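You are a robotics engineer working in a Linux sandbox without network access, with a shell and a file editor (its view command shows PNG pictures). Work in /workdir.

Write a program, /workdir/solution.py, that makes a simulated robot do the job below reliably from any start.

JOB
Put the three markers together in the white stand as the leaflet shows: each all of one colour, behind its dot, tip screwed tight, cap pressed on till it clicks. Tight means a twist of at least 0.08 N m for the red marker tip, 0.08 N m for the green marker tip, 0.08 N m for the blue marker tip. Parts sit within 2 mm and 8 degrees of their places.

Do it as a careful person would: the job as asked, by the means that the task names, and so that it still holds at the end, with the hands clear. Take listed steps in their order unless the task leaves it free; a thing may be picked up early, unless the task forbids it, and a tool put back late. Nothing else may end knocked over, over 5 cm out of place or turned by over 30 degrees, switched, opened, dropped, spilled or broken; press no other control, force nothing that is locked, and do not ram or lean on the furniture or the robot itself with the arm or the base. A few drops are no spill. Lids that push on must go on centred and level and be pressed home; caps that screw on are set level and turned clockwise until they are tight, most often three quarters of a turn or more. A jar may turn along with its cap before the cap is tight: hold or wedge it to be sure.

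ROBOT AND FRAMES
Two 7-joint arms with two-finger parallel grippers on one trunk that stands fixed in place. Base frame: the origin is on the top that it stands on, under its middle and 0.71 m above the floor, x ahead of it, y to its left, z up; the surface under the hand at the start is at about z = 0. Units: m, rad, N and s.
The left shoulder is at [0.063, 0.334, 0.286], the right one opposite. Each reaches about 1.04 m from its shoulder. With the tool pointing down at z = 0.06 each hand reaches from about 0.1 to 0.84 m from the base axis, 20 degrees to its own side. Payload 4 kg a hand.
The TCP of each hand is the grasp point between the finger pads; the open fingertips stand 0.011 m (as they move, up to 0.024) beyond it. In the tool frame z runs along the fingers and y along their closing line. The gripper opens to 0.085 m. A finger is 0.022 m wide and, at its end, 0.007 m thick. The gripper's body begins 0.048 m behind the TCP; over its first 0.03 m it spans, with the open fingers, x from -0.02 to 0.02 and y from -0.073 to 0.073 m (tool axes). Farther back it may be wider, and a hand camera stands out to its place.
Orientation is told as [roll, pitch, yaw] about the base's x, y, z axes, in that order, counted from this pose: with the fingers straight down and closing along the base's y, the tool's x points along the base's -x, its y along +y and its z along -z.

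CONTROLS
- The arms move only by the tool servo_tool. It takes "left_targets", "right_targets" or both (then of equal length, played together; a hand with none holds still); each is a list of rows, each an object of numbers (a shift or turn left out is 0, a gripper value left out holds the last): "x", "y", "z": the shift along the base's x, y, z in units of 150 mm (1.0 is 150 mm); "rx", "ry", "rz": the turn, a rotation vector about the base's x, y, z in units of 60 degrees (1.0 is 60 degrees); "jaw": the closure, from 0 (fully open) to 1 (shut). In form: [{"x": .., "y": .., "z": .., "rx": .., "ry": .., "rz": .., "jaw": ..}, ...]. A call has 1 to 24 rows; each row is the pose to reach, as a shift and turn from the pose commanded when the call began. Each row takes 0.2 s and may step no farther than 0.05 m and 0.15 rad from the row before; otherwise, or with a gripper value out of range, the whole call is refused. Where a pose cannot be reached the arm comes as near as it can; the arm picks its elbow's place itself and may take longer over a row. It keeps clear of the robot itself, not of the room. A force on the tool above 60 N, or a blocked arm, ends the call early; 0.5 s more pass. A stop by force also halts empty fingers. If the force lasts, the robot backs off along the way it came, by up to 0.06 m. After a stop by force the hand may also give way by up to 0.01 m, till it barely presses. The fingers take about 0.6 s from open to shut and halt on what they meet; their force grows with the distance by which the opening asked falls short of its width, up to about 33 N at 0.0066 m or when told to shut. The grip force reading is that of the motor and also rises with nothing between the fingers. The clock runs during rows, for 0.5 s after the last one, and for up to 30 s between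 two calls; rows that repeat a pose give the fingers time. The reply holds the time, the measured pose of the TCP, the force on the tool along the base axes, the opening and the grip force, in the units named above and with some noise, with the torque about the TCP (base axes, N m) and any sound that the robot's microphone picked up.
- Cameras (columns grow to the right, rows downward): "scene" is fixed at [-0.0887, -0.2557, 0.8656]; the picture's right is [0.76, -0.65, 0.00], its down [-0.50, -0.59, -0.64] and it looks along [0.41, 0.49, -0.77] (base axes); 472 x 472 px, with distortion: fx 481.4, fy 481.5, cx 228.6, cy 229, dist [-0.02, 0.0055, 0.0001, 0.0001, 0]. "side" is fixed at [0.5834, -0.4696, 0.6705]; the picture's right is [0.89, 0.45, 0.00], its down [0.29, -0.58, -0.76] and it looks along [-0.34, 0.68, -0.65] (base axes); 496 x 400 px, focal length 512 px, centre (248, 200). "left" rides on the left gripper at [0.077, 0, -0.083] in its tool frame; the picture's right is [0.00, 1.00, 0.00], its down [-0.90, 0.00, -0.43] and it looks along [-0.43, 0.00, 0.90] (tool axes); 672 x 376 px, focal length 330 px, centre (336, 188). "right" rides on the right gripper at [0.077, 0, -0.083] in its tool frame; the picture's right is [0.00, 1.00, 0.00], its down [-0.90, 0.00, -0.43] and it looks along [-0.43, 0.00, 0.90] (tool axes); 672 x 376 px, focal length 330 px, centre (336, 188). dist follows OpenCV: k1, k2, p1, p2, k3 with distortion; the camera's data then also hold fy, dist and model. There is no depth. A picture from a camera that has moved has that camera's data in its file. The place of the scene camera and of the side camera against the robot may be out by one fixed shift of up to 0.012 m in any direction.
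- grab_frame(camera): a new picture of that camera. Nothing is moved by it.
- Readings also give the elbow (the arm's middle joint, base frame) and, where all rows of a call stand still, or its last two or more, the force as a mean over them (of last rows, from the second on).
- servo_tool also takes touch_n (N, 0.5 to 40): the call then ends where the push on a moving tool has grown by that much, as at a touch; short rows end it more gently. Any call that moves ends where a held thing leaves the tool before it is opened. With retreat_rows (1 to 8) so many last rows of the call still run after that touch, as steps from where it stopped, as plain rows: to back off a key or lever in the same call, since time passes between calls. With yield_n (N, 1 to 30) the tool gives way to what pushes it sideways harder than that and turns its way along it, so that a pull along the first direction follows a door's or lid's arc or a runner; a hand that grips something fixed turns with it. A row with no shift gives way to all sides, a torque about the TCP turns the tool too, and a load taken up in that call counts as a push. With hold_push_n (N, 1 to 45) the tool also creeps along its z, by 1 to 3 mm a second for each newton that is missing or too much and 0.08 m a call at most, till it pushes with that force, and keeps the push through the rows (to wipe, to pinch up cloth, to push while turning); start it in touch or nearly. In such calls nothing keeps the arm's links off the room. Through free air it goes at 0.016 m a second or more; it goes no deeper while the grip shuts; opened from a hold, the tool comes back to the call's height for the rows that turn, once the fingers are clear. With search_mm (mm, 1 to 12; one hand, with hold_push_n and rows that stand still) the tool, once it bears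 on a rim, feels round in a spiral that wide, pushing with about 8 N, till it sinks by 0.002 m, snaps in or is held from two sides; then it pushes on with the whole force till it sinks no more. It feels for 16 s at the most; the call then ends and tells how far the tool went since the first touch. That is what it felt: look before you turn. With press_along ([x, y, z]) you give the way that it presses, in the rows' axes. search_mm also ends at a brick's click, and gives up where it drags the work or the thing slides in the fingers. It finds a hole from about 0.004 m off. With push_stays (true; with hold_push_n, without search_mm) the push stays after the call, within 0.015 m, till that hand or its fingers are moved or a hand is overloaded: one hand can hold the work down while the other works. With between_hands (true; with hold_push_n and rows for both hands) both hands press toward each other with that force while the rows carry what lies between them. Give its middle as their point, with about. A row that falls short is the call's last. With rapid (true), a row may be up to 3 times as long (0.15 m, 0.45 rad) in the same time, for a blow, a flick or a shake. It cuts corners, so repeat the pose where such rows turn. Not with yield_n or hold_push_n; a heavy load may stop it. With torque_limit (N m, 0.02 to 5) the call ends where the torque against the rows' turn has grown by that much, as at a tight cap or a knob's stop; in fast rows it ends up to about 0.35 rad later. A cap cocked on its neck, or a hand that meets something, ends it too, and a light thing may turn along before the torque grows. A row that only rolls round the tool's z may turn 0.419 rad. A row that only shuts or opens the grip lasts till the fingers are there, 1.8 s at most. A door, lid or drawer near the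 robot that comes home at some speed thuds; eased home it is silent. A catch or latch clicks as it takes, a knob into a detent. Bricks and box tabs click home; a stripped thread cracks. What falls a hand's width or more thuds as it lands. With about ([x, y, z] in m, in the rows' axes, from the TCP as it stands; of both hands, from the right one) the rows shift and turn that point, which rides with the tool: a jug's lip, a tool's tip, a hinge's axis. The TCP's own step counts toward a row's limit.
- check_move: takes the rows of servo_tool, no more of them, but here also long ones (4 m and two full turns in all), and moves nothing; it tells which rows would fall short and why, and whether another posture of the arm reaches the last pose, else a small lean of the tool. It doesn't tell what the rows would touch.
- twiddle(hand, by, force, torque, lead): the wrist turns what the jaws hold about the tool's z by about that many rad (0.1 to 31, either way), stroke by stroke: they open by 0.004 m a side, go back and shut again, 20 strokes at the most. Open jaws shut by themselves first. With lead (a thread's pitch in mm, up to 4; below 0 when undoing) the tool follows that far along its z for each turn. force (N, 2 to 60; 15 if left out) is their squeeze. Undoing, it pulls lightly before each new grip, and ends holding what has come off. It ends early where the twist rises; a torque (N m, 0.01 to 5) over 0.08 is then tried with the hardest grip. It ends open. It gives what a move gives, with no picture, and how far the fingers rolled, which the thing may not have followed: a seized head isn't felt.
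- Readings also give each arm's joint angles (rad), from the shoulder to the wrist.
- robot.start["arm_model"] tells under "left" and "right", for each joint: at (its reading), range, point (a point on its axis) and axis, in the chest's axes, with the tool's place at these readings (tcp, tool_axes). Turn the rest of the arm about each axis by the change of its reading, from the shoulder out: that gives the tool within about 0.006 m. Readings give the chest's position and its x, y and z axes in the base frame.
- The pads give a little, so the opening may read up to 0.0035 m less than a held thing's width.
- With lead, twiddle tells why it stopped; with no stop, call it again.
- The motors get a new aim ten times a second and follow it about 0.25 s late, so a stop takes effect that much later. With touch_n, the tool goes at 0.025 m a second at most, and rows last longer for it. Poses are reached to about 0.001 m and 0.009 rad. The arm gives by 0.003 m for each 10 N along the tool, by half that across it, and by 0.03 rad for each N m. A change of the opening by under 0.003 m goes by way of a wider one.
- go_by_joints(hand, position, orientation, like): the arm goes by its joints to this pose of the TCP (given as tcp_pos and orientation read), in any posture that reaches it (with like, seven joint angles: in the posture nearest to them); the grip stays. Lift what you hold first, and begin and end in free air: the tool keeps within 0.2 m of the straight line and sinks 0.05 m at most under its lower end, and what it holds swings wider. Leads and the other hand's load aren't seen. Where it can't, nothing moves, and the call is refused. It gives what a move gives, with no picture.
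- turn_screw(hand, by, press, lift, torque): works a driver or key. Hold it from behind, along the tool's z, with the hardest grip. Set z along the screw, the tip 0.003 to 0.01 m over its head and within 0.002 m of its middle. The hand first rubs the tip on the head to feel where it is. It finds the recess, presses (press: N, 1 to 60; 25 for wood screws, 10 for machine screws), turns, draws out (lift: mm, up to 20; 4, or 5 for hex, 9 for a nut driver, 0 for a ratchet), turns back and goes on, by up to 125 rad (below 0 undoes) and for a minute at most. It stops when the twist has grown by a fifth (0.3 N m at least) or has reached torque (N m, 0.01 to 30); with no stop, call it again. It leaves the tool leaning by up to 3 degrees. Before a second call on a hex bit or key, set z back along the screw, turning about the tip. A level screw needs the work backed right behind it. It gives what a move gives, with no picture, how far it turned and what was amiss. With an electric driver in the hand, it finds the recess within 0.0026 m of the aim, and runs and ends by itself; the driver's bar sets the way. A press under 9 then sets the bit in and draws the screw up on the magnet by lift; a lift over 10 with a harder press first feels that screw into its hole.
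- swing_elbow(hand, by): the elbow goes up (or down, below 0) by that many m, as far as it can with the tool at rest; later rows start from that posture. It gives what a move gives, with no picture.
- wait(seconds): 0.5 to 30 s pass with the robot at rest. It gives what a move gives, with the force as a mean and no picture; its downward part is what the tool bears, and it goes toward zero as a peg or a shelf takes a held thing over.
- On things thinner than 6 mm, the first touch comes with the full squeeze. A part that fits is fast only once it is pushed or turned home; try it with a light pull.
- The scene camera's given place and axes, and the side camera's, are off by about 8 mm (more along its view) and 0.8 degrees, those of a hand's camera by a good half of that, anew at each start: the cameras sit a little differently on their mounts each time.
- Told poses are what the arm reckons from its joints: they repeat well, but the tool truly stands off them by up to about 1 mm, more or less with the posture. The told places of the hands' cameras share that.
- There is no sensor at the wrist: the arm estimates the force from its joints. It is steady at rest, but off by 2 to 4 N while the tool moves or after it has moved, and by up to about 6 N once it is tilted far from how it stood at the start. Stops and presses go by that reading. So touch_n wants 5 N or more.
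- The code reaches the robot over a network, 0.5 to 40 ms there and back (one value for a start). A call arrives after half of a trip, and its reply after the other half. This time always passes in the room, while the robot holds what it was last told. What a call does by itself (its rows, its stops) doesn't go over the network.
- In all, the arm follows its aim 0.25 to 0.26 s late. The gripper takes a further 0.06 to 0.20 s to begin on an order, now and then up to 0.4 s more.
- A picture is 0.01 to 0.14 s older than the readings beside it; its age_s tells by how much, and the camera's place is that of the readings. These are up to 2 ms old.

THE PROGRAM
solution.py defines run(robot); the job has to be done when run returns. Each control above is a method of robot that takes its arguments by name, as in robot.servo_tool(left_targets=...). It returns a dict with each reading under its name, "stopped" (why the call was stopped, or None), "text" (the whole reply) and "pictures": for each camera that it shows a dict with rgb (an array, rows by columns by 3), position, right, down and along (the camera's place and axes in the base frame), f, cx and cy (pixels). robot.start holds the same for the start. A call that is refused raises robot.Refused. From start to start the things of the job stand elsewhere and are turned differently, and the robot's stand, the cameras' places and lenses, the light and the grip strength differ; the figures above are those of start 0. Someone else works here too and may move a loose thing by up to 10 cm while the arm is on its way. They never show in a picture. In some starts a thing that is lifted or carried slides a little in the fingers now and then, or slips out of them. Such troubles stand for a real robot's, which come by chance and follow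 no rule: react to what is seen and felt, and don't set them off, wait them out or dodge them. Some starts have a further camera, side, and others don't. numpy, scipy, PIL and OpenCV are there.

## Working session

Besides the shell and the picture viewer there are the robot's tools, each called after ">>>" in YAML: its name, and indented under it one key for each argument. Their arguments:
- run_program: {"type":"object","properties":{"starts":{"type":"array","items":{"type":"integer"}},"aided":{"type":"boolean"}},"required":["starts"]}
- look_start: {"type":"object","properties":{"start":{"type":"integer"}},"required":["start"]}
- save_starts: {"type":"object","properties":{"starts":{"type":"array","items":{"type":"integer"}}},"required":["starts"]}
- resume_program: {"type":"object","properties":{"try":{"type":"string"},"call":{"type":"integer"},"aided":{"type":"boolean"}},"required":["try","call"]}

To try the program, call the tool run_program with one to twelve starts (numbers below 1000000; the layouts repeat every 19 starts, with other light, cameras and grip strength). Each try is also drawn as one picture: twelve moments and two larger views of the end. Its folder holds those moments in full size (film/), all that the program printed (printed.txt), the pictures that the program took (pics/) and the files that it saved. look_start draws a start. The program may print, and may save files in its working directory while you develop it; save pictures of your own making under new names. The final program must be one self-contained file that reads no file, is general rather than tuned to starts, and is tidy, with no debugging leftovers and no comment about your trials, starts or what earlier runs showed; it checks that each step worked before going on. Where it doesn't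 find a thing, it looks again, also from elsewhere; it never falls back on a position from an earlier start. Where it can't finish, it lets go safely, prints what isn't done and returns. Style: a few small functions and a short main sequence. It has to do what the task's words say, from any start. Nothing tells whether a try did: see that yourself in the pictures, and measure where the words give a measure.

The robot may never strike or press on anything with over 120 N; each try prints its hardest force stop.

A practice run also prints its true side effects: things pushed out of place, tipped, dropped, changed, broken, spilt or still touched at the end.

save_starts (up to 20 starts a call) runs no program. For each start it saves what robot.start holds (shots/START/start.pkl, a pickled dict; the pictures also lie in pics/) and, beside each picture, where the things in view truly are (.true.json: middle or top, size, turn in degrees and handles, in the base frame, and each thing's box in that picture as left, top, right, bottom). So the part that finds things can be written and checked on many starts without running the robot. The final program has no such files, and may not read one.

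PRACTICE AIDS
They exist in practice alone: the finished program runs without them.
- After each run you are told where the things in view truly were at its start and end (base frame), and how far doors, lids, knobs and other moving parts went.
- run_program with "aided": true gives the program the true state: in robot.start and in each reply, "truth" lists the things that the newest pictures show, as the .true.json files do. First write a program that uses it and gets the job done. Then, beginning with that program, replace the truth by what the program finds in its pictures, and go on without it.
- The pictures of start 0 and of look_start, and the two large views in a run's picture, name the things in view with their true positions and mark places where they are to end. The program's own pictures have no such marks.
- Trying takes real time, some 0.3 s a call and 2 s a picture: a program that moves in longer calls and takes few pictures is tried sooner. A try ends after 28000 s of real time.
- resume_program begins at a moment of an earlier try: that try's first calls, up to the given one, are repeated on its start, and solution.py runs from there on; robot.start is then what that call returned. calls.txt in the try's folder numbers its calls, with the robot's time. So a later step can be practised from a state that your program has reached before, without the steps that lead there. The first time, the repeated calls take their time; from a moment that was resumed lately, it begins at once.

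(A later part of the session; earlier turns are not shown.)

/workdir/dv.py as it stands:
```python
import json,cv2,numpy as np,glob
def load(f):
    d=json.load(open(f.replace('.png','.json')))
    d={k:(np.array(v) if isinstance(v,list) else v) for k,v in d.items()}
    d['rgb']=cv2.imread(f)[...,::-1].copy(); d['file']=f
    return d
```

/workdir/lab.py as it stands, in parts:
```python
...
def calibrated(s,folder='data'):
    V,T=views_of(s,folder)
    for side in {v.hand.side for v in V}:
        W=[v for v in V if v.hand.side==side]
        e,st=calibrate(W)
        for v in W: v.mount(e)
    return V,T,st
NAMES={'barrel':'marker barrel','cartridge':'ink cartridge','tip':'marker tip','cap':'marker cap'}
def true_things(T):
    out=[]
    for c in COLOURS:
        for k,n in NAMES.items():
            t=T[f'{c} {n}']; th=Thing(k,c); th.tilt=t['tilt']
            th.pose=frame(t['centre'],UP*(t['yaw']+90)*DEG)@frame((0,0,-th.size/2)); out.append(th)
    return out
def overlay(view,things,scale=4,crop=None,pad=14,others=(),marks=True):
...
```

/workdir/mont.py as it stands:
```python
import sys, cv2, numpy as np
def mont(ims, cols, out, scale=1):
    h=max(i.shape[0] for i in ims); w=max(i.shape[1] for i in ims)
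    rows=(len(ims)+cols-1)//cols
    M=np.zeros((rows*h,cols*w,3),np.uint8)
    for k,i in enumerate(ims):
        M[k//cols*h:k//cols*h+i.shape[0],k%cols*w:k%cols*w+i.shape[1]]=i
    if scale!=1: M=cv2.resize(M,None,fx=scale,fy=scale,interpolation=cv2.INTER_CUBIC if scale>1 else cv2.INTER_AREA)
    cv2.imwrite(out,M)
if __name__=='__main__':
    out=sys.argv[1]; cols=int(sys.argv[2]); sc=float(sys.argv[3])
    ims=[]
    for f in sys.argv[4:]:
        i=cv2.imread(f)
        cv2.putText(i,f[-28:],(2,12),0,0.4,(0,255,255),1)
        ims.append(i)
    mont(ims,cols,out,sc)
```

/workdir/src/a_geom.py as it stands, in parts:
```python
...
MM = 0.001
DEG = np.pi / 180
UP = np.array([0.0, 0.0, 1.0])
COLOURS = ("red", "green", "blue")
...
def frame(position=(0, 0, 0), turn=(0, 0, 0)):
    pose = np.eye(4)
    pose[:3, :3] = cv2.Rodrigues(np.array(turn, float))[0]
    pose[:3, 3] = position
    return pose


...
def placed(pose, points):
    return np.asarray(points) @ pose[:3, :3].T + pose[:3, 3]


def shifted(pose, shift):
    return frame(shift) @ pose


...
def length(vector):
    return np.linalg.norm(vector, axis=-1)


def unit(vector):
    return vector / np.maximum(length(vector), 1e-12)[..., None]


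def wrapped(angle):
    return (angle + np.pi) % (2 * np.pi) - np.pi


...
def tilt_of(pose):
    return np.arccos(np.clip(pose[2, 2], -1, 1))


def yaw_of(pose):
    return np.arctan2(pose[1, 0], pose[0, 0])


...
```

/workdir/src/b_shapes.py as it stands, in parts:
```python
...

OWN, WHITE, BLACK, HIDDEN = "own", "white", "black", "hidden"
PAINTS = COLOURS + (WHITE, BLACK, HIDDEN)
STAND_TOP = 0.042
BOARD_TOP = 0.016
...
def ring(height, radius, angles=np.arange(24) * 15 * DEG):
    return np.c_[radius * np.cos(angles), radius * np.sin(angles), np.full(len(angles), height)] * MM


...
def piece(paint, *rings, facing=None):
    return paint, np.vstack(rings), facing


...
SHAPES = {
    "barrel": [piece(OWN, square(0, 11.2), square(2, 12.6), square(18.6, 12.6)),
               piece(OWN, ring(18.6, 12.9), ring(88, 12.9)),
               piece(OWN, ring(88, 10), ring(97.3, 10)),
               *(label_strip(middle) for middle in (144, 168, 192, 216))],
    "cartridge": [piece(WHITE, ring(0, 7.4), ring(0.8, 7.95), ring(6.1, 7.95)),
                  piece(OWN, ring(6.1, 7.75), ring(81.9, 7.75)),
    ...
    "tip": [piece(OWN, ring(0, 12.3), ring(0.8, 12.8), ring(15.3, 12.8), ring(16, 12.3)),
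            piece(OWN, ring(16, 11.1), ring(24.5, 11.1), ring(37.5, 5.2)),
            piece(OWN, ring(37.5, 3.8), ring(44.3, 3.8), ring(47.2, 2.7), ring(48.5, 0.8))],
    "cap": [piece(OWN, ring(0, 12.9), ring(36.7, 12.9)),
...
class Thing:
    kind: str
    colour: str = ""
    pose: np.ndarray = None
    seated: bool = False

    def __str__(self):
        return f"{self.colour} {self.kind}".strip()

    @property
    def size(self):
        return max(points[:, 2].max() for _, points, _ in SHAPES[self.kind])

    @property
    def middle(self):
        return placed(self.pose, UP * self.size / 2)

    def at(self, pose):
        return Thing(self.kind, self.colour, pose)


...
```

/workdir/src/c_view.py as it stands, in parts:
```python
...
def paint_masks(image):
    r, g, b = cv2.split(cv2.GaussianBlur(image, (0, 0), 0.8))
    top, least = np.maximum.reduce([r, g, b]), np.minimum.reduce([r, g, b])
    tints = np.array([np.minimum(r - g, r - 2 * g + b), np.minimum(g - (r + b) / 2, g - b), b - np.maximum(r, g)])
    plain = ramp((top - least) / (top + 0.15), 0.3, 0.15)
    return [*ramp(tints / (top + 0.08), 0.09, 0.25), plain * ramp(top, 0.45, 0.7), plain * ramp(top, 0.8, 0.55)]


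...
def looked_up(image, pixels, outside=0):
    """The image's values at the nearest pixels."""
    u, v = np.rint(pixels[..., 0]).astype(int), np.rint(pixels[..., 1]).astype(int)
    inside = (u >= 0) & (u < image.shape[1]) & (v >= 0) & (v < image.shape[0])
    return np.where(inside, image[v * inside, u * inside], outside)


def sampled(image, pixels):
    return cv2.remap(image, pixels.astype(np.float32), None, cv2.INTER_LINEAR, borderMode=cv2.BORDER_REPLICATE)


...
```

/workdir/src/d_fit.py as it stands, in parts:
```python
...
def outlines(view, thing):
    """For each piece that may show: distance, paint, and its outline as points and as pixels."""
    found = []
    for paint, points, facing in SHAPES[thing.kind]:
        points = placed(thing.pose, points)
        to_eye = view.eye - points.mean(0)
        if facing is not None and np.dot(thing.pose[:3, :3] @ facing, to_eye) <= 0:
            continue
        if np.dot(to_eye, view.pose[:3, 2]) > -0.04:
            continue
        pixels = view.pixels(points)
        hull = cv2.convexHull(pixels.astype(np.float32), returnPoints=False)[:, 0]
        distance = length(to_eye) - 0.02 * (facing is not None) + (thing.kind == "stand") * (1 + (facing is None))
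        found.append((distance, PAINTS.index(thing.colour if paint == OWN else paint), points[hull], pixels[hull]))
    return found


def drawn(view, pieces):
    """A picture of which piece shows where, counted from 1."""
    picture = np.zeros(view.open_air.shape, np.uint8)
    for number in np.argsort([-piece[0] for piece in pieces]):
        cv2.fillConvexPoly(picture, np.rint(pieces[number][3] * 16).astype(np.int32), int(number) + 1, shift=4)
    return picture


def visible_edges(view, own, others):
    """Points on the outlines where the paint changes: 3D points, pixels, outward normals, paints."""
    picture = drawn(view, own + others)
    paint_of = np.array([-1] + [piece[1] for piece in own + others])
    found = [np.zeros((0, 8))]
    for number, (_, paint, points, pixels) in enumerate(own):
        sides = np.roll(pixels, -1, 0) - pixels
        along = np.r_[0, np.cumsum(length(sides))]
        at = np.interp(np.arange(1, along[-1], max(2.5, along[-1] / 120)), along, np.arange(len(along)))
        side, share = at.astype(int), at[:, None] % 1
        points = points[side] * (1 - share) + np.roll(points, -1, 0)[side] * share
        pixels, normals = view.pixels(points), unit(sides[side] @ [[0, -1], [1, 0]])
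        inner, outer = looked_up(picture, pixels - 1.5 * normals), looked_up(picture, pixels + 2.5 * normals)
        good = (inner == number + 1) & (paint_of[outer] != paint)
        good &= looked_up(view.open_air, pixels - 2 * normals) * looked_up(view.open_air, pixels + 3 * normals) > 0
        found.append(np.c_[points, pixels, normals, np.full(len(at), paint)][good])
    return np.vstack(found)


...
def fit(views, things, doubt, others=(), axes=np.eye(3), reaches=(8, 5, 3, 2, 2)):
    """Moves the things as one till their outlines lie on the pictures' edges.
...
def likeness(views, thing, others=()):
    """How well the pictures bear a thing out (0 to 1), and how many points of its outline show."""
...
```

View /workdir/tmp/m.png

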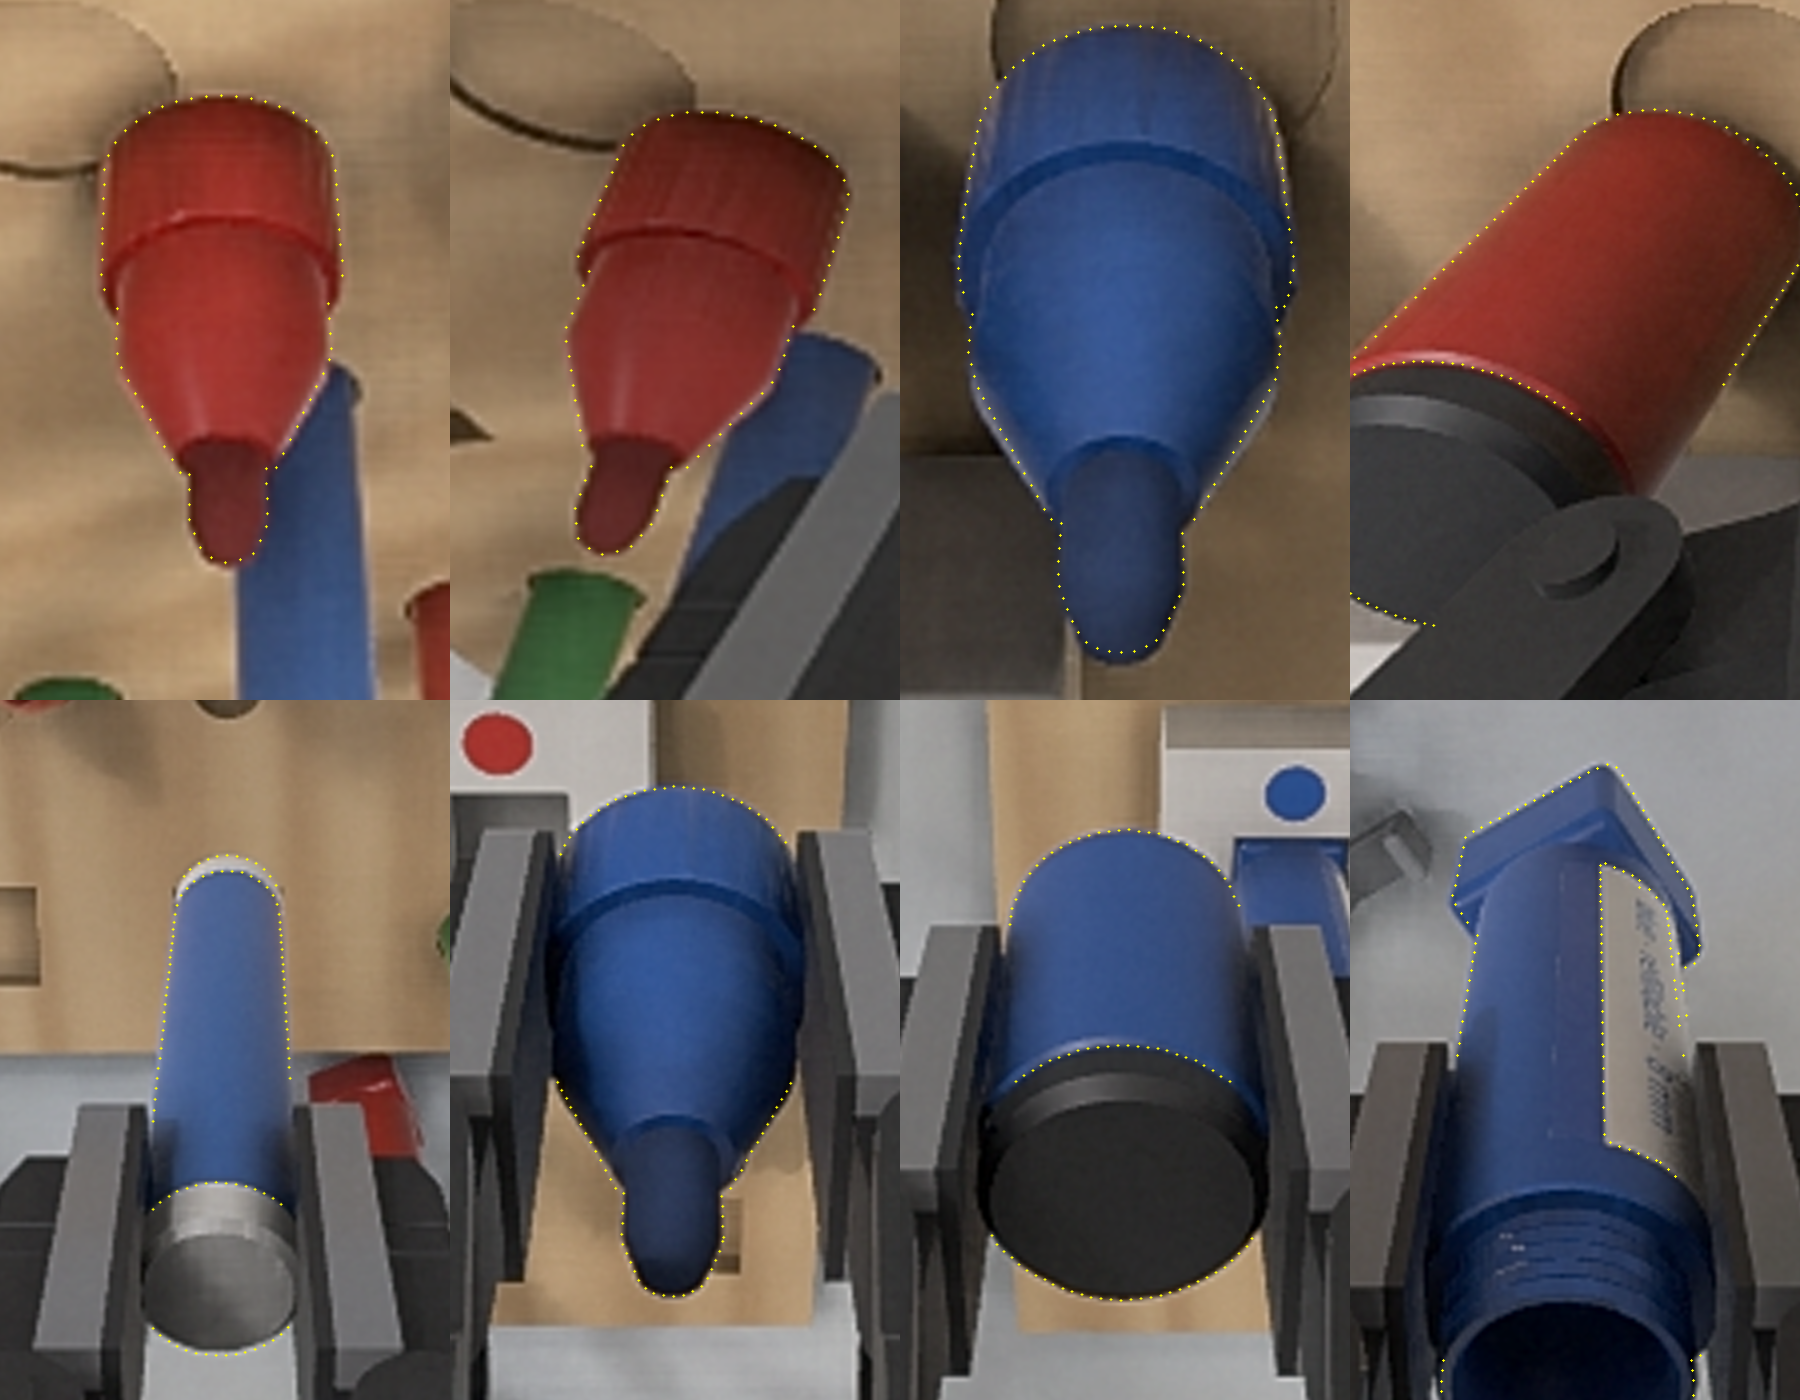

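```bash
cd /workdir && python3 - <<'E'
p='src/b_shapes.py'; s=open(p).read()
s=s.replace("ring(16, 11.1), ring(24.5, 11.1), ring(37.5, 5.2)","ring(16, 11.2), ring(25, 11.2), ring(37.7, 5.2)").replace("ring(37.5, 3.8), ring(44.3, 3.8), ring(47.2, 2.7), ring(48.5, 0.8)","ring(37.7, 3.8), ring(44.7, 3.8), ring(47.4, 2.8), ring(48.6, 1)")
s=s.replace("    seated: bool = False\n","    seated: bool = False\n    sunk_to: float = -1.0\n")
s=s.replace("return Thing(self.kind, self.colour, pose)","return Thing(self.kind, self.colour, pose, sunk_to=sunk_to)").replace("def at(self, pose):","def at(self, pose, sunk_to=-1.0):")
s=s.replace('OWN, WHITE, BLACK, HIDDEN = "own", "white", "black", "hidden"\nPAINTS = COLOURS + (WHITE, BLACK, HIDDEN)','OWN, WHITE, BLACK = "own", "white", "black"\nPAINTS = COLOURS + (WHITE, BLACK)')
open(p,'w').write(s)
p='src/d_fit.py'; s=open(p).read()
s=s.replace('''        if np.dot(to_eye, view.pose[:3, 2]) > -0.04:
            continue
        pixels = view.pixels(points)
''','''        if np.dot(to_eye, view.pose[:3, 2]) > -0.04 or points[:, 2].max() < thing.sunk_to + MM:
            continue
        points[:, 2] = np.maximum(points[:, 2], thing.sunk_to)
        pixels = view.pixels(points)
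''')
s=s.replace("points[hull], pixels[hull]))","points[hull], pixels[hull],\n                      thing.sunk_to))")
s=s.replace("for number, (_, paint, points, pixels) in enumerate(own):","for number, (_, paint, points, pixels, sunk_to) in enumerate(own):")
s=s.replace("good = (inner == number + 1) & (paint_of[outer] != paint)","good = (inner == number + 1) & (paint_of[outer] != paint) & (points[:, 2] > sunk_to + MM)")
open(p,'w').write(s)
E
cat > src/e_search.py <<'E'

# ---------------------------------------------------------------- finding the parts

RADIUS = {"barrel": 0.013, "cartridge": 0.008, "tip": 0.013, "cap": 0.013}
RECESS_FLOOR = {"barrel": 0.010, "cartridge": 0.005, "tip": 0.014, "cap": 0.014}
WORKSPACE = np.array([[0.06, -0.50], [0.70, 0.56]])
CONVINCING = 0.45


def is_upright(pose):
    return tilt_of(pose) < 25 * DEG


def resting_ways(part):
    """The part in each way that it can rest at the origin: on the table, on the board or in it."""
    ways = [part.at(frame(UP * RECESS_FLOOR[part.kind]), BOARD_TOP)]
    for level in (0, BOARD_TOP):
        ways.append(part.at(frame(UP * level)))
        if part.kind == "cap":
            ways.append(part.at(frame(UP * (level + part.size), (np.pi, 0, 0))))
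        for heading in np.arange(0, 360, 15) * DEG:
            lying = frame(UP * (level + RADIUS[part.kind]), UP * heading) @ frame(turn=(0, np.pi / 2, 0))
            ways.append(part.at(lying @ frame(-UP * part.size / 2)))
    return ways


def core_of(part):
    """Points well inside the coloured pieces."""
    rings = [points[points[:, 2] == z] for paint, points, _ in SHAPES[part.kind] if paint == OWN for z in np.unique(points[:, 2])]
    heights, radii = np.transpose([(points[0, 2], length(points[:, :2]).min()) for points in rings]) / MM
    core = np.vstack([ring(height, min(9, 0.7 * np.interp(height, heights, radii)), (np.arange(4) * 90 + 45 * k) * DEG)
                      for k, height in enumerate(np.linspace(heights[0] + 3, heights[-1] - 3, 7))])
    points = placed(part.pose, core)
    return points[points[:, 2] > part.sunk_to]


def guesses(views, part, others, region):
    """Likely poses of a part, from where its colour shows and no other thing accounts for it."""
    colour, masks = PAINTS.index(part.colour), []
    for view in views:
        pieces = [piece for other in others for piece in outlines(view, other)]
        picture = drawn(view, pieces)
        taken = cv2.dilate(np.array([0] + [piece[1] == colour for piece in pieces], np.uint8)[picture], np.ones((5, 5)))
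        masks.append(np.where(view.open_air > 0, np.where(picture + taken > 0, 0.3, view.masks[colour]), np.nan))

    def coverage(points):
        values = np.array([looked_up(mask, view.pixels(points), np.nan) for view, mask in zip(views, masks)])
        return np.nansum(values, 0) / (np.isfinite(values).sum(0) + 0.3)

    grid = np.mgrid[region[0, 0]:region[1, 0]:0.004, region[0, 1]:region[1, 1]:0.004, 0:1].reshape(3, -1).T
    best = np.max([coverage(grid + UP * height) for height in (0.012, 0.024, 0.036)], axis=0)
    seeds = grid[np.argsort(-best)[:min(500, (best > 0.4).sum())]]
    ways = resting_ways(part)
    scores = np.array([coverage(seeds[:, None] + core_of(way)).mean(1) for way in ways])
    axes = np.array([way.pose[:3, 2] for way in ways])
    while scores.size and scores.max() > 0.4:
        way, seed = np.unravel_index(scores.argmax(), scores.shape)
        yield part.at(shifted(ways[way].pose, seeds[seed]), ways[way].sunk_to)
        scores[np.ix_(axes @ axes[way] > 0.75, length(seeds - seeds[seed]) < 0.015)] = 0


def turn_label(views, barrel, others, step=90):
    """Turns a barrel about its axis to where its foot and label suit the pictures best."""
    turned = [barrel.at(barrel.pose @ frame(turn=UP * angle * DEG), barrel.sunk_to) for angle in range(0, 360, step)]
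    scores = [likeness(views, trial, others)[0] for trial in turned]
    barrel.pose = turned[int(np.argmax(scores + 0.01 * (np.arange(len(turned)) == 0)))].pose


def settle(views, part, others):
    """Fits a roughly placed part, and tells how well the pictures bear it out."""
    doubt = (10, 10, 2, 3, 3, 20)
    fit(views, [part], doubt, others, reaches=(9, 6, 4, 3))
    if part.kind == "barrel":
        turn_label(views, part, others, 15 if is_upright(part.pose) else 90)
    fit(views, [part], doubt, others, reaches=(4, 3, 2))
    score, points = likeness(views, part, others)
    return score * min(1, points / 60)


def search(views, part, others, region=WORKSPACE):
    """Sets the part's pose if the pictures show it."""
    best, best_score = None, CONVINCING
    for guess in itertools.islice(guesses(views, part, others, region), 8):
        score = settle(views, guess, others)
        if score > best_score:
            best, best_score = guess, score
        if best_score > 0.75:
            break
    if best:
        part.pose, part.sunk_to = best.pose, best.sunk_to
    return best_score if best else 0

E
cat > tmp/t5.py <<'E'
from lab import *
import lab
starts=[int(a) for a in sys.argv[2:]] or range(19)
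for s in starts:
    V,T,st=calibrated(s); V=V if sys.argv[1]=='all' else V[:6]
    known=[Thing('stand','',st)]; t0=time.time(); out=[]
    for k in ('barrel','cartridge','cap','tip'):
        for c in COLOURS:
            p=Thing(k,c); sc=search(V,p,known); t=T[f'{c} {NAMES[k]}']
            if not sc: out.append(f'{c[0]}{k[:3]}:MISSING'); continue
            known.append(p); d=(p.middle-t['centre'])*1000; dt=tilt_of(p.pose)/DEG-t['tilt']
            dy=wrapped(yaw_of(p.pose)-(t['yaw']+90)*DEG)/DEG if k=='barrel' and t['tilt']<5 else 0
            bad=abs(d[:2]).max()>3 or abs(d[2])>3.5 or abs(dt)>3 or abs(dy)>4
            out.append(f'{c[0]}{k[:3]}:{sc:.2f}'+(f'!!{np.round(d)} {dt:.0f} {dy:.0f}' if bad else ''))
    print(s,round(time.time()-t0),' '.join(out),flush=True)
E
export OMP_NUM_THREADS=1; (python3 tmp/t5.py all 0 1 2 3 4 5 6 7 8 9 > tmp/a.txt & python3 tmp/t5.py all 10 11 12 13 14 15 16 17 18 > tmp/b.txt; wait); cat tmp/a.txt tmp/b.txt
```

```text
0 9 rbar:0.90 gbar:0.84 bbar:0.85 rcar:0.81 gcar:0.82 bcar:0.59 rcap:0.47!![ 132. -101.  -24.] 170 0 gcap:0.78 bcap:MISSING rtip:MISSING gtip:0.68 btip:0.74
1 7 rbar:0.87 gbar:0.84 bbar:0.80 rcar:0.79 gcar:0.80 bcar:0.55 rcap:MISSING gcap:0.78 bcap:MISSING rtip:0.75!![-1.  1. -2.] 3 0 gtip:0.71 btip:0.74
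2 10 rbar:0.74 gbar:0.77 bbar:0.84 rcar:0.80 gcar:0.84 bcar:0.63 rcap:0.50!![ 139. -144.   -5.] 163 0 gcap:MISSING bcap:MISSING rtip:MISSING gtip:0.72 btip:0.71
3 9 rbar:0.81 gbar:0.80 bbar:0.76 rcar:0.82 gcar:0.83 bcar:MISSING rcap:0.48!![ 159. -127.   -7.] 158 0 gcap:MISSING bcap:0.83 rtip:MISSING gtip:0.72 btip:0.72
4 12 rbar:0.93 gbar:0.72 bbar:0.70 rcar:0.76 gcar:0.83 bcar:0.65 rcap:MISSING gcap:0.81 bcap:MISSING rtip:0.79 gtip:0.66 btip:0.67
5 13 rbar:0.68 gbar:0.57 bbar:0.74 rcar:0.76 gcar:0.72 bcar:0.53 rcap:MISSING gcap:MISSING bcap:MISSING rtip:0.79!![-1.  1. -2.] 4 0 gtip:0.70 btip:0.66
6 13 rbar:0.73 gbar:0.61!![ 0. -0.  0.] 0 -18 bbar:0.74 rcar:0.80 gcar:0.81 bcar:0.62 rcap:0.47!![ 158. -118.   -8.] 163 0 gcap:0.78 bcap:MISSING rtip:MISSING gtip:0.74 btip:0.70
7 10 rbar:0.67 gbar:0.67 bbar:0.80 rcar:0.86 gcar:0.82 bcar:0.61 rcap:MISSING gcap:MISSING bcap:MISSING rtip:0.78!![ 0.  1. -1.] 3 0 gtip:0.75 btip:0.75
8 9 rbar:0.80 gbar:0.80 bbar:0.74 rcar:0.78 gcar:0.86 bcar:0.69 rcap:MISSING gcap:0.84 bcap:MISSING rtip:0.80 gtip:0.68 btip:0.63
9 9 rbar:0.92 gbar:0.78!![ 2. -1. -3.] 0 10 bbar:0.71 rcar:0.76 gcar:0.77 bcar:MISSING rcap:MISSING gcap:MISSING bcap:MISSING rtip:0.80!![ 0. -1. -1.] 3 0 gtip:0.73 btip:0.71
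10 8 rbar:0.87 gbar:0.82!![ 0.  0. -2.] 0 -89 bbar:0.57!![-0.  1. -1.] 0 -19 rcar:0.81 gcar:0.77 bcar:0.56 rcap:MISSING gcap:MISSING bcap:MISSING rtip:0.82!![-0.  2. -1.] 4 0 gtip:0.76 btip:0.68
11 9 rbar:0.89 gbar:0.76 bbar:0.74 rcar:0.78 gcar:0.79 bcar:0.68 rcap:MISSING gcap:MISSING bcap:MISSING rtip:0.78 gtip:0.67 btip:0.71
12 8 rbar:0.88 gbar:0.88 bbar:0.82 rcar:0.76 gcar:0.75 bcar:0.52 rcap:MISSING gcap:MISSING bcap:MISSING rtip:0.79 gtip:0.66 btip:0.72
13 7 rbar:0.86 gbar:0.80!![ 1. -1. -1.] 0 -90 bbar:0.80 rcar:0.79 gcar:0.75 bcar:0.55 rcap:MISSING gcap:0.74 bcap:MISSING rtip:0.78 gtip:0.73 btip:0.68
14 11 rbar:0.84 gbar:0.75!![ 1.  1. -5.] 2 122 bbar:0.61!![-2. -1. -1.] 1 -20 rcar:0.75 gcar:0.79 bcar:0.65 rcap:MISSING gcap:0.74 bcap:MISSING rtip:0.79!![-2. -1. -4.] 2 0 gtip:0.66 btip:0.71
15 14 rbar:0.59 gbar:0.59 bbar:0.52!![ 0. -0.  1.] 0 -21 rcar:0.73 gcar:0.79 bcar:0.61 rcap:MISSING gcap:0.71 bcap:MISSING rtip:0.74 gtip:0.69 btip:0.64
16 11 rbar:0.72!![-2. -1.  0.] 1 -5 gbar:0.79 bbar:0.56 rcar:0.79 gcar:0.79 bcar:0.62 rcap:MISSING gcap:MISSING bcap:MISSING rtip:0.82 gtip:0.68 btip:0.71
17 13 rbar:0.74 gbar:0.75 bbar:0.77 rcar:0.75 gcar:0.68 bcar:0.53 rcap:0.46!![ 145. -143.   -8.] 170 0 gcap:MISSING bcap:MISSING rtip:MISSING gtip:0.64 btip:0.66
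18 8 rbar:0.82 gbar:0.78!![-0.  0. -3.] 1 -95 bbar:0.75 rcar:0.77 gcar:0.78 bcar:0.62 rcap:MISSING gcap:0.73 bcap:MISSING rtip:0.79 gtip:0.75 btip:0.69
```

```bash
cd /workdir && python3 - <<'E'
p='src/c_view.py'; s=open(p).read()
s=s.replace("""    tints = np.array([np.minimum(r - g, r - 2 * g + b), np.minimum(g - (r + b) / 2, g - b), b - np.maximum(r, g)])
""","""    tints = np.minimum([r - g, g - (r + b) / 2, b - 1.5 * g + r / 2], [r - 2 * g + b, g - b, 2 * b - 1.6 * r])
""").replace("(top + 0.08), 0.09, 0.25)","(top + 0.08), 0.07, 0.22)")
open(p,'w').write(s)
p='src/e_search.py'; s=open(p).read()
s=s.replace("""    rings = [points[points[:, 2] == z] for paint, points, _ in SHAPES[part.kind] if paint == OWN for z in np.unique(points[:, 2])]
""","""    rings = [points[points[:, 2] == z] for paint, points, _ in SHAPES[part.kind] if paint != WHITE for z in np.unique(points[:, 2])]
""").replace("""        masks.append(np.where(view.open_air > 0, np.where(picture + taken > 0, 0.3, view.masks[colour]), np.nan))
""","""        mask = view.masks[colour] * (1 - taken)
        if part.kind == "cap":
            mask = np.maximum(mask, view.masks[PAINTS.index(BLACK)] * cv2.dilate(mask, np.ones((41, 41))))
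        masks.append(np.where(view.open_air > 0, np.where(picture + taken > 0, 0.3, mask), np.nan))
""")
open(p,'w').write(s)
E
export OMP_NUM_THREADS=1; (python3 tmp/t5.py all 0 1 2 3 4 5 6 7 8 9 > tmp/a.txt & python3 tmp/t5.py all 10 11 12 13 14 15 16 17 18 > tmp/b.txt; wait); cat tmp/a.txt tmp/b.txt
cat > tmp/t6.py <<'E'
from lab import *
ims=[]
for a in sys.argv[1:]:
    s,c,k=a.split(','); V,T,st=calibrated(int(s)); P=true_things(T)
    O=[Thing('stand','',st)]+[p for p in P if (p.colour,p.kind)!=(c,k) and p.tilt<20]
    p=Thing(k,c); print(a,search(V,p,O))
    if p.pose is None: p=[q for q in P if (q.colour,q.kind)==(c,k)][0]
    W=sorted(V,key=lambda v:-likeness([v],p,O)[1])[:6]
    print([np.round(likeness([v],p,O),2).tolist() for v in W])
    ims+=[overlay(v,[p],3,(300,300),others=O) for v in W]
mont(ims,6,'tmp/m.png')
E
python3 tmp/t6.py 6,green,barrel 10,blue,barrel 14,green,barrel 15,blue,barrel 1,red,tip
```

```text
0 8 rbar:0.90!![ 1. -0. -3.] 0 -24 gbar:0.87 bbar:0.84 rcar:0.82 gcar:0.85 bcar:0.69 rcap:0.73 gcap:0.80 bcap:MISSING rtip:0.79 gtip:0.70 btip:0.76
1 6 rbar:0.88 gbar:0.86 bbar:0.79 rcar:0.82 gcar:0.82 bcar:0.63 rcap:0.67 gcap:0.78 bcap:0.79 rtip:0.78!![-1.  1. -2.] 3 0 gtip:0.76 btip:0.75
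2 11 rbar:0.74 gbar:0.79 bbar:0.86 rcar:0.82 gcar:0.88 bcar:0.74 rcap:0.70 gcap:0.74 bcap:0.79 rtip:0.84 gtip:0.75 btip:0.75
3 9 rbar:0.82 gbar:0.82 bbar:0.77 rcar:0.84 gcar:0.85 bcar:MISSING rcap:0.81 gcap:0.72 bcap:0.85 rtip:0.75!![ 1.  0. -1.] 4 0 gtip:0.73 btip:0.78
4 11 rbar:0.95 gbar:0.74 bbar:0.71 rcar:0.77 gcar:0.86 bcar:0.73 rcap:0.68 gcap:0.79 bcap:0.75 rtip:0.81 gtip:0.67 btip:0.77
5 13 rbar:0.69 gbar:0.58 bbar:0.74 rcar:0.78 gcar:0.74 bcar:0.54 rcap:0.60 gcap:0.73 bcap:0.66 rtip:0.79!![-1.  1. -2.] 4 0 gtip:0.73 btip:0.66
6 8 rbar:0.75 gbar:0.61!![ 1. -0.  0.] 0 -18 bbar:0.74 rcar:0.81 gcar:0.84 bcar:0.65 rcap:0.79 gcap:0.80 bcap:0.82 rtip:0.80 gtip:0.76 btip:0.77
7 9 rbar:0.69 gbar:0.71 bbar:0.80 rcar:0.90 gcar:0.79 bcar:0.74 rcap:0.78 gcap:0.77 bcap:0.82 rtip:0.78!![ 0.  1. -1.] 3 0 gtip:0.75 btip:0.79
8 8 rbar:0.81 gbar:0.82 bbar:0.74 rcar:0.79 gcar:0.88 bcar:0.69 rcap:0.84 gcap:0.84 bcap:0.78 rtip:0.81 gtip:0.70 btip:0.70
9 7 rbar:0.93 gbar:0.76 bbar:0.70 rcar:0.79 gcar:0.80 bcar:0.57 rcap:0.76 gcap:0.76 bcap:0.75 rtip:0.79!![ 0. -1. -1.] 3 0 gtip:0.76 btip:0.76
10 9 rbar:0.88 gbar:0.85!![ 0.  0. -2.] 0 -89 bbar:0.58!![-0.  1. -1.] 0 -19 rcar:0.83 gcar:0.80 bcar:0.67 rcap:0.87 gcap:0.79 bcap:0.82 rtip:0.81!![-0.  2. -1.] 4 0 gtip:0.78 btip:0.73
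11 10 rbar:0.90 gbar:0.78 bbar:0.74 rcar:0.81 gcar:0.82 bcar:0.74 rcap:0.67 gcap:0.75 bcap:0.80 rtip:0.79 gtip:0.68 btip:0.76
12 7 rbar:0.89 gbar:0.90 bbar:0.82 rcar:0.79 gcar:0.78 bcar:0.61 rcap:0.84 gcap:0.84 bcap:0.83 rtip:0.80 gtip:0.69 btip:0.73
13 7 rbar:0.86 gbar:0.82!![ 1. -1. -1.] 1 -90 bbar:0.79 rcar:0.79 gcar:0.88 bcar:0.60 rcap:0.84 gcap:0.78 bcap:0.82 rtip:0.79 gtip:0.75 btip:0.73
14 10 rbar:0.85 gbar:0.77!![ 0. -0. -4.] 0 -1 bbar:0.62!![-2. -1. -1.] 1 -20 rcar:0.77 gcar:0.79 bcar:0.63 rcap:0.70 gcap:0.72 bcap:0.78 rtip:0.79!![-1. -1. -4.] 2 0 gtip:0.67 btip:0.74
15 14 rbar:0.59 gbar:0.61 bbar:0.52!![ 0. -0.  1.] 0 -21 rcar:0.76 gcar:0.82 bcar:0.70 rcap:0.78 gcap:0.72 bcap:0.75 rtip:0.74 gtip:0.71 btip:0.67
16 9 rbar:0.73!![-2. -0. -0.] 1 -5 gbar:0.81 bbar:0.57 rcar:0.81 gcar:0.89 bcar:0.72 rcap:0.84 gcap:0.76 bcap:0.71 rtip:0.83 gtip:0.69 btip:0.75
17 8 rbar:0.75 gbar:0.77 bbar:0.78 rcar:0.79 gcar:0.70 bcar:0.65 rcap:0.79 gcap:0.65 bcap:0.65 rtip:0.79 gtip:0.66 btip:0.69
18 7 rbar:0.84 gbar:0.76 bbar:0.75 rcar:0.79 gcar:0.81 bcar:0.64 rcap:0.63 gcap:0.73 bcap:0.79 rtip:0.79 gtip:0.76 btip:0.75
6,green,barrel 0.6106774845599987
[[0.77, 61.0], [0.69, 52.0], [0.66, 38.0], [0.47, 37.0], [0.55, 19.0], [0.42, 15.0]]
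10,blue,barrel 0.5848583051870602
[[0.75, 48.0], [0.62, 41.0], [0.63, 39.0], [0.66, 33.0], [0.25, 32.0], [0.56, 31.0]]
14,green,barrel 0.7673089230419216
[[0.85, 61.0], [0.83, 61.0], [0.7, 60.0], [0.79, 52.0], [0.73, 50.0], [0.77, 43.0]]
15,blue,barrel 0.6032908059973625
[[0.75, 58.0], [0.69, 50.0], [0.66, 43.0], [0.63, 43.0], [0.37, 38.0], [0.5, 20.0]]
1,red,tip 0.7815040296888727
[[0.73, 44.0], [0.82, 33.0], [0.84, 29.0], [0.79, 27.0], [0.91, 25.0], [0.79, 21.0]]
```

View /workdir/tmp/m.png

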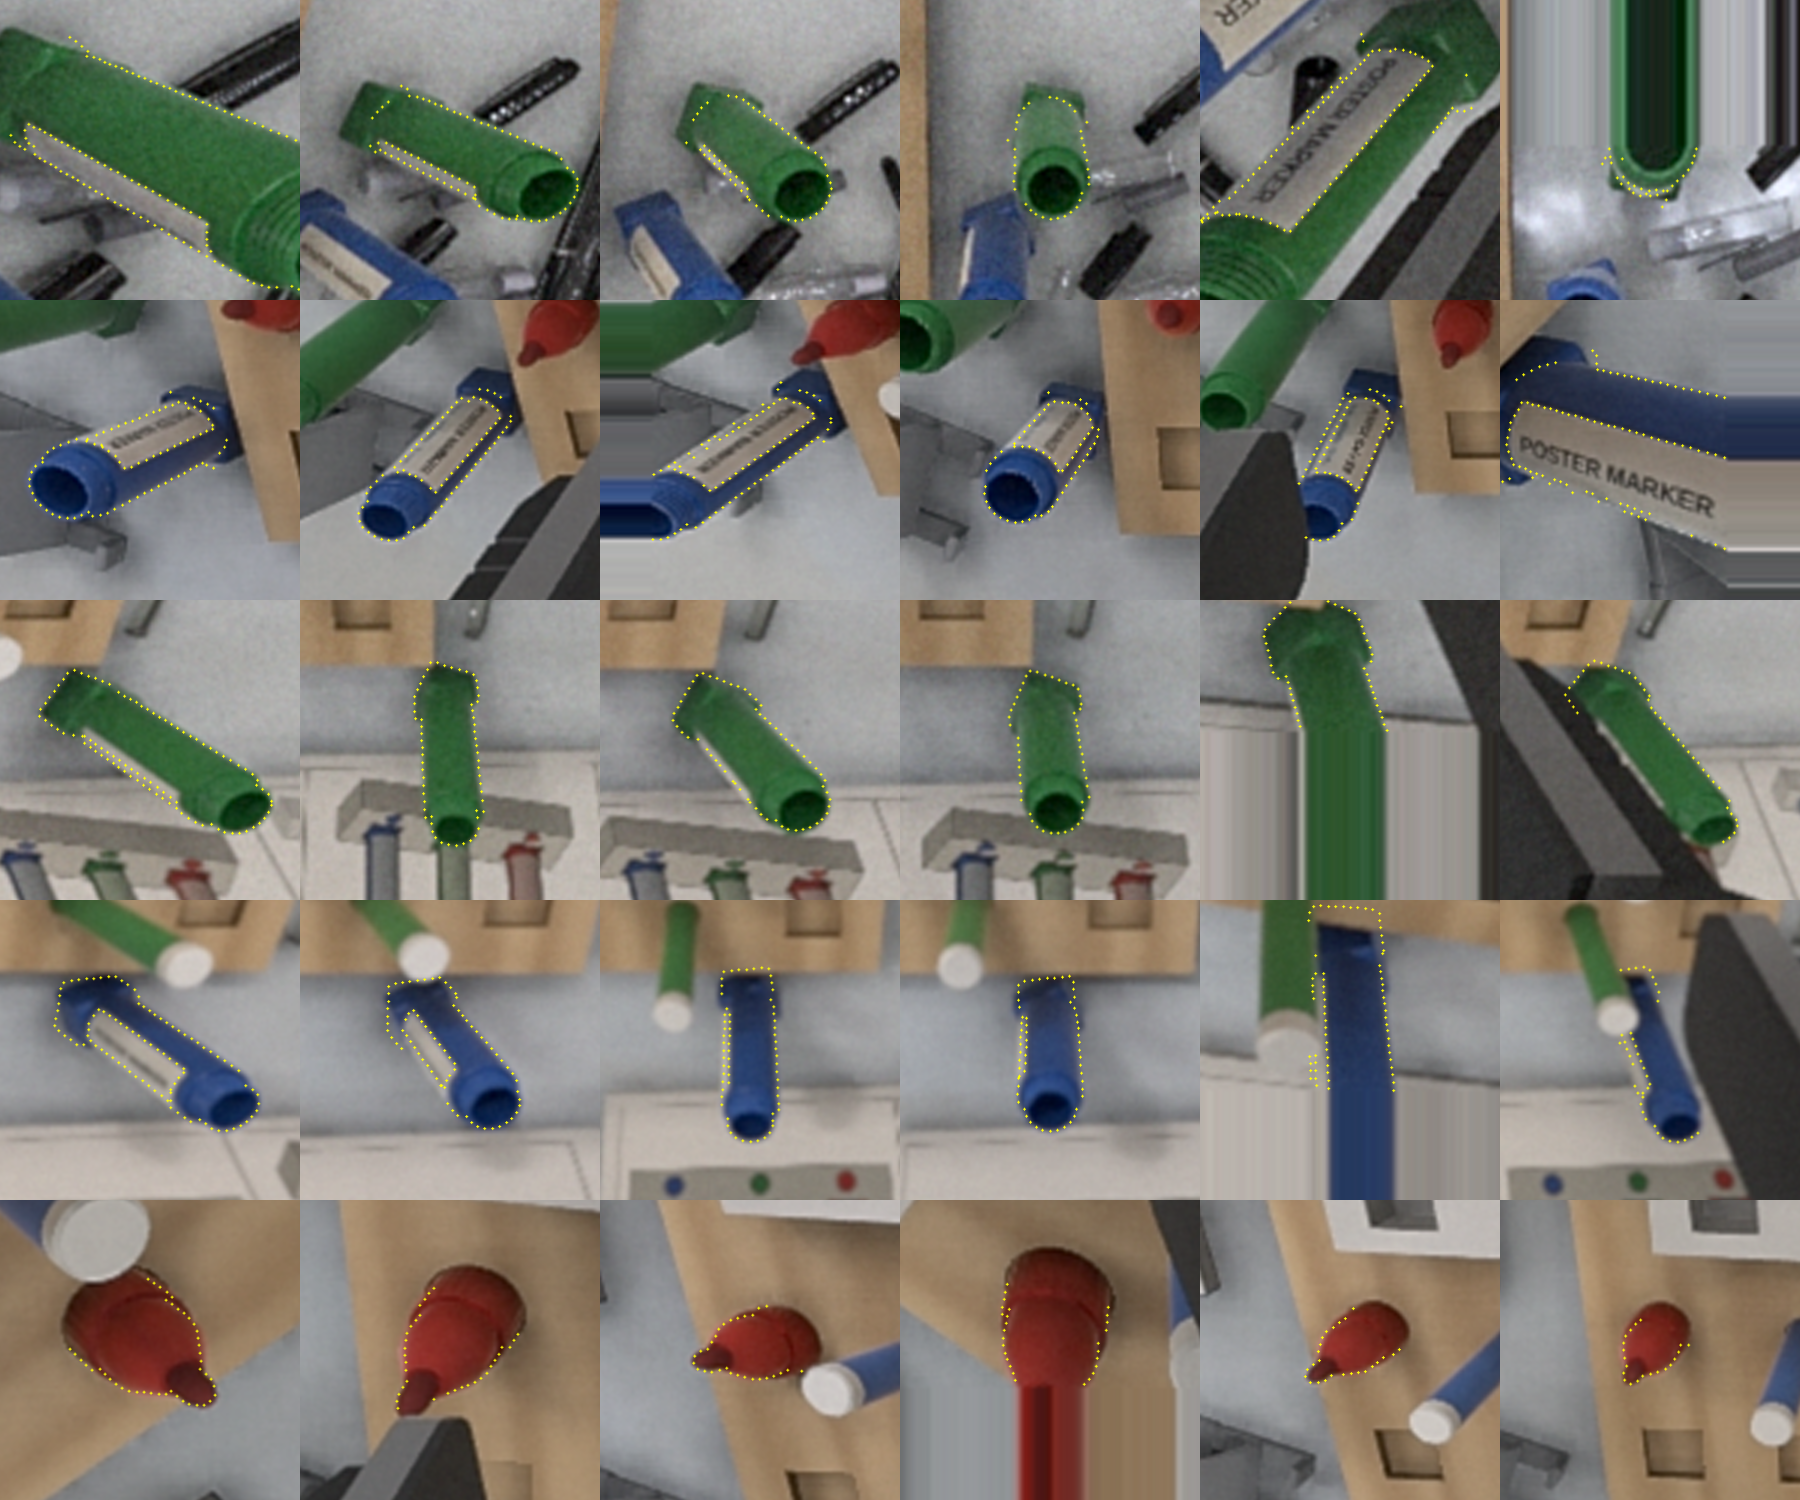

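```bash
cd /workdir && cat > tmp/t7.py <<'E'
from lab import *
ims=[]
for s in (0,2,6,8,9,10,12,13,14,15,16,18):
    V,T,st=calibrated(s); P=true_things(T)
    for p in P:
        if p.kind!='barrel': continue
        if p.tilt>5: ims.append(np.zeros((110,360,3),np.uint8)); continue
        fit(V,[p],(5,5,2,0.01,0.01,0.01),[o for o in P if o is not p],reaches=(4,3,2))
        z,a=np.mgrid[100:-10:-1,0:360]; n=np.stack([np.cos(a*DEG),np.sin(a*DEG),0*a],-1)
        X=placed(p.pose,n*0.013+UP*z[...,None]*MM); N=n@p.pose[:3,:3].T
        acc=0; W=1e-9
        for v in V:
            d=v.eye-X; w=np.maximum(0,(unit(d)*N).sum(-1))**4/length(d)**4*looked_up(v.open_air,v.pixels(X))
            acc=acc+w[...,None]*sampled(v.image,v.pixels(X)); W=W+w
        im=(np.clip(acc/W[...,None]*0.7,0,1)*255).astype(np.uint8)[...,::-1].copy()
        im[::3,132]=im[::3,228]=(0,255,255); cv2.putText(im,str(s),(0,14),0,0.5,(0,255,255),1); ims.append(im)
mont(ims,3,'tmp/m.png',1.2)
E
python3 tmp/t7.py
```

```text
(no output)
```

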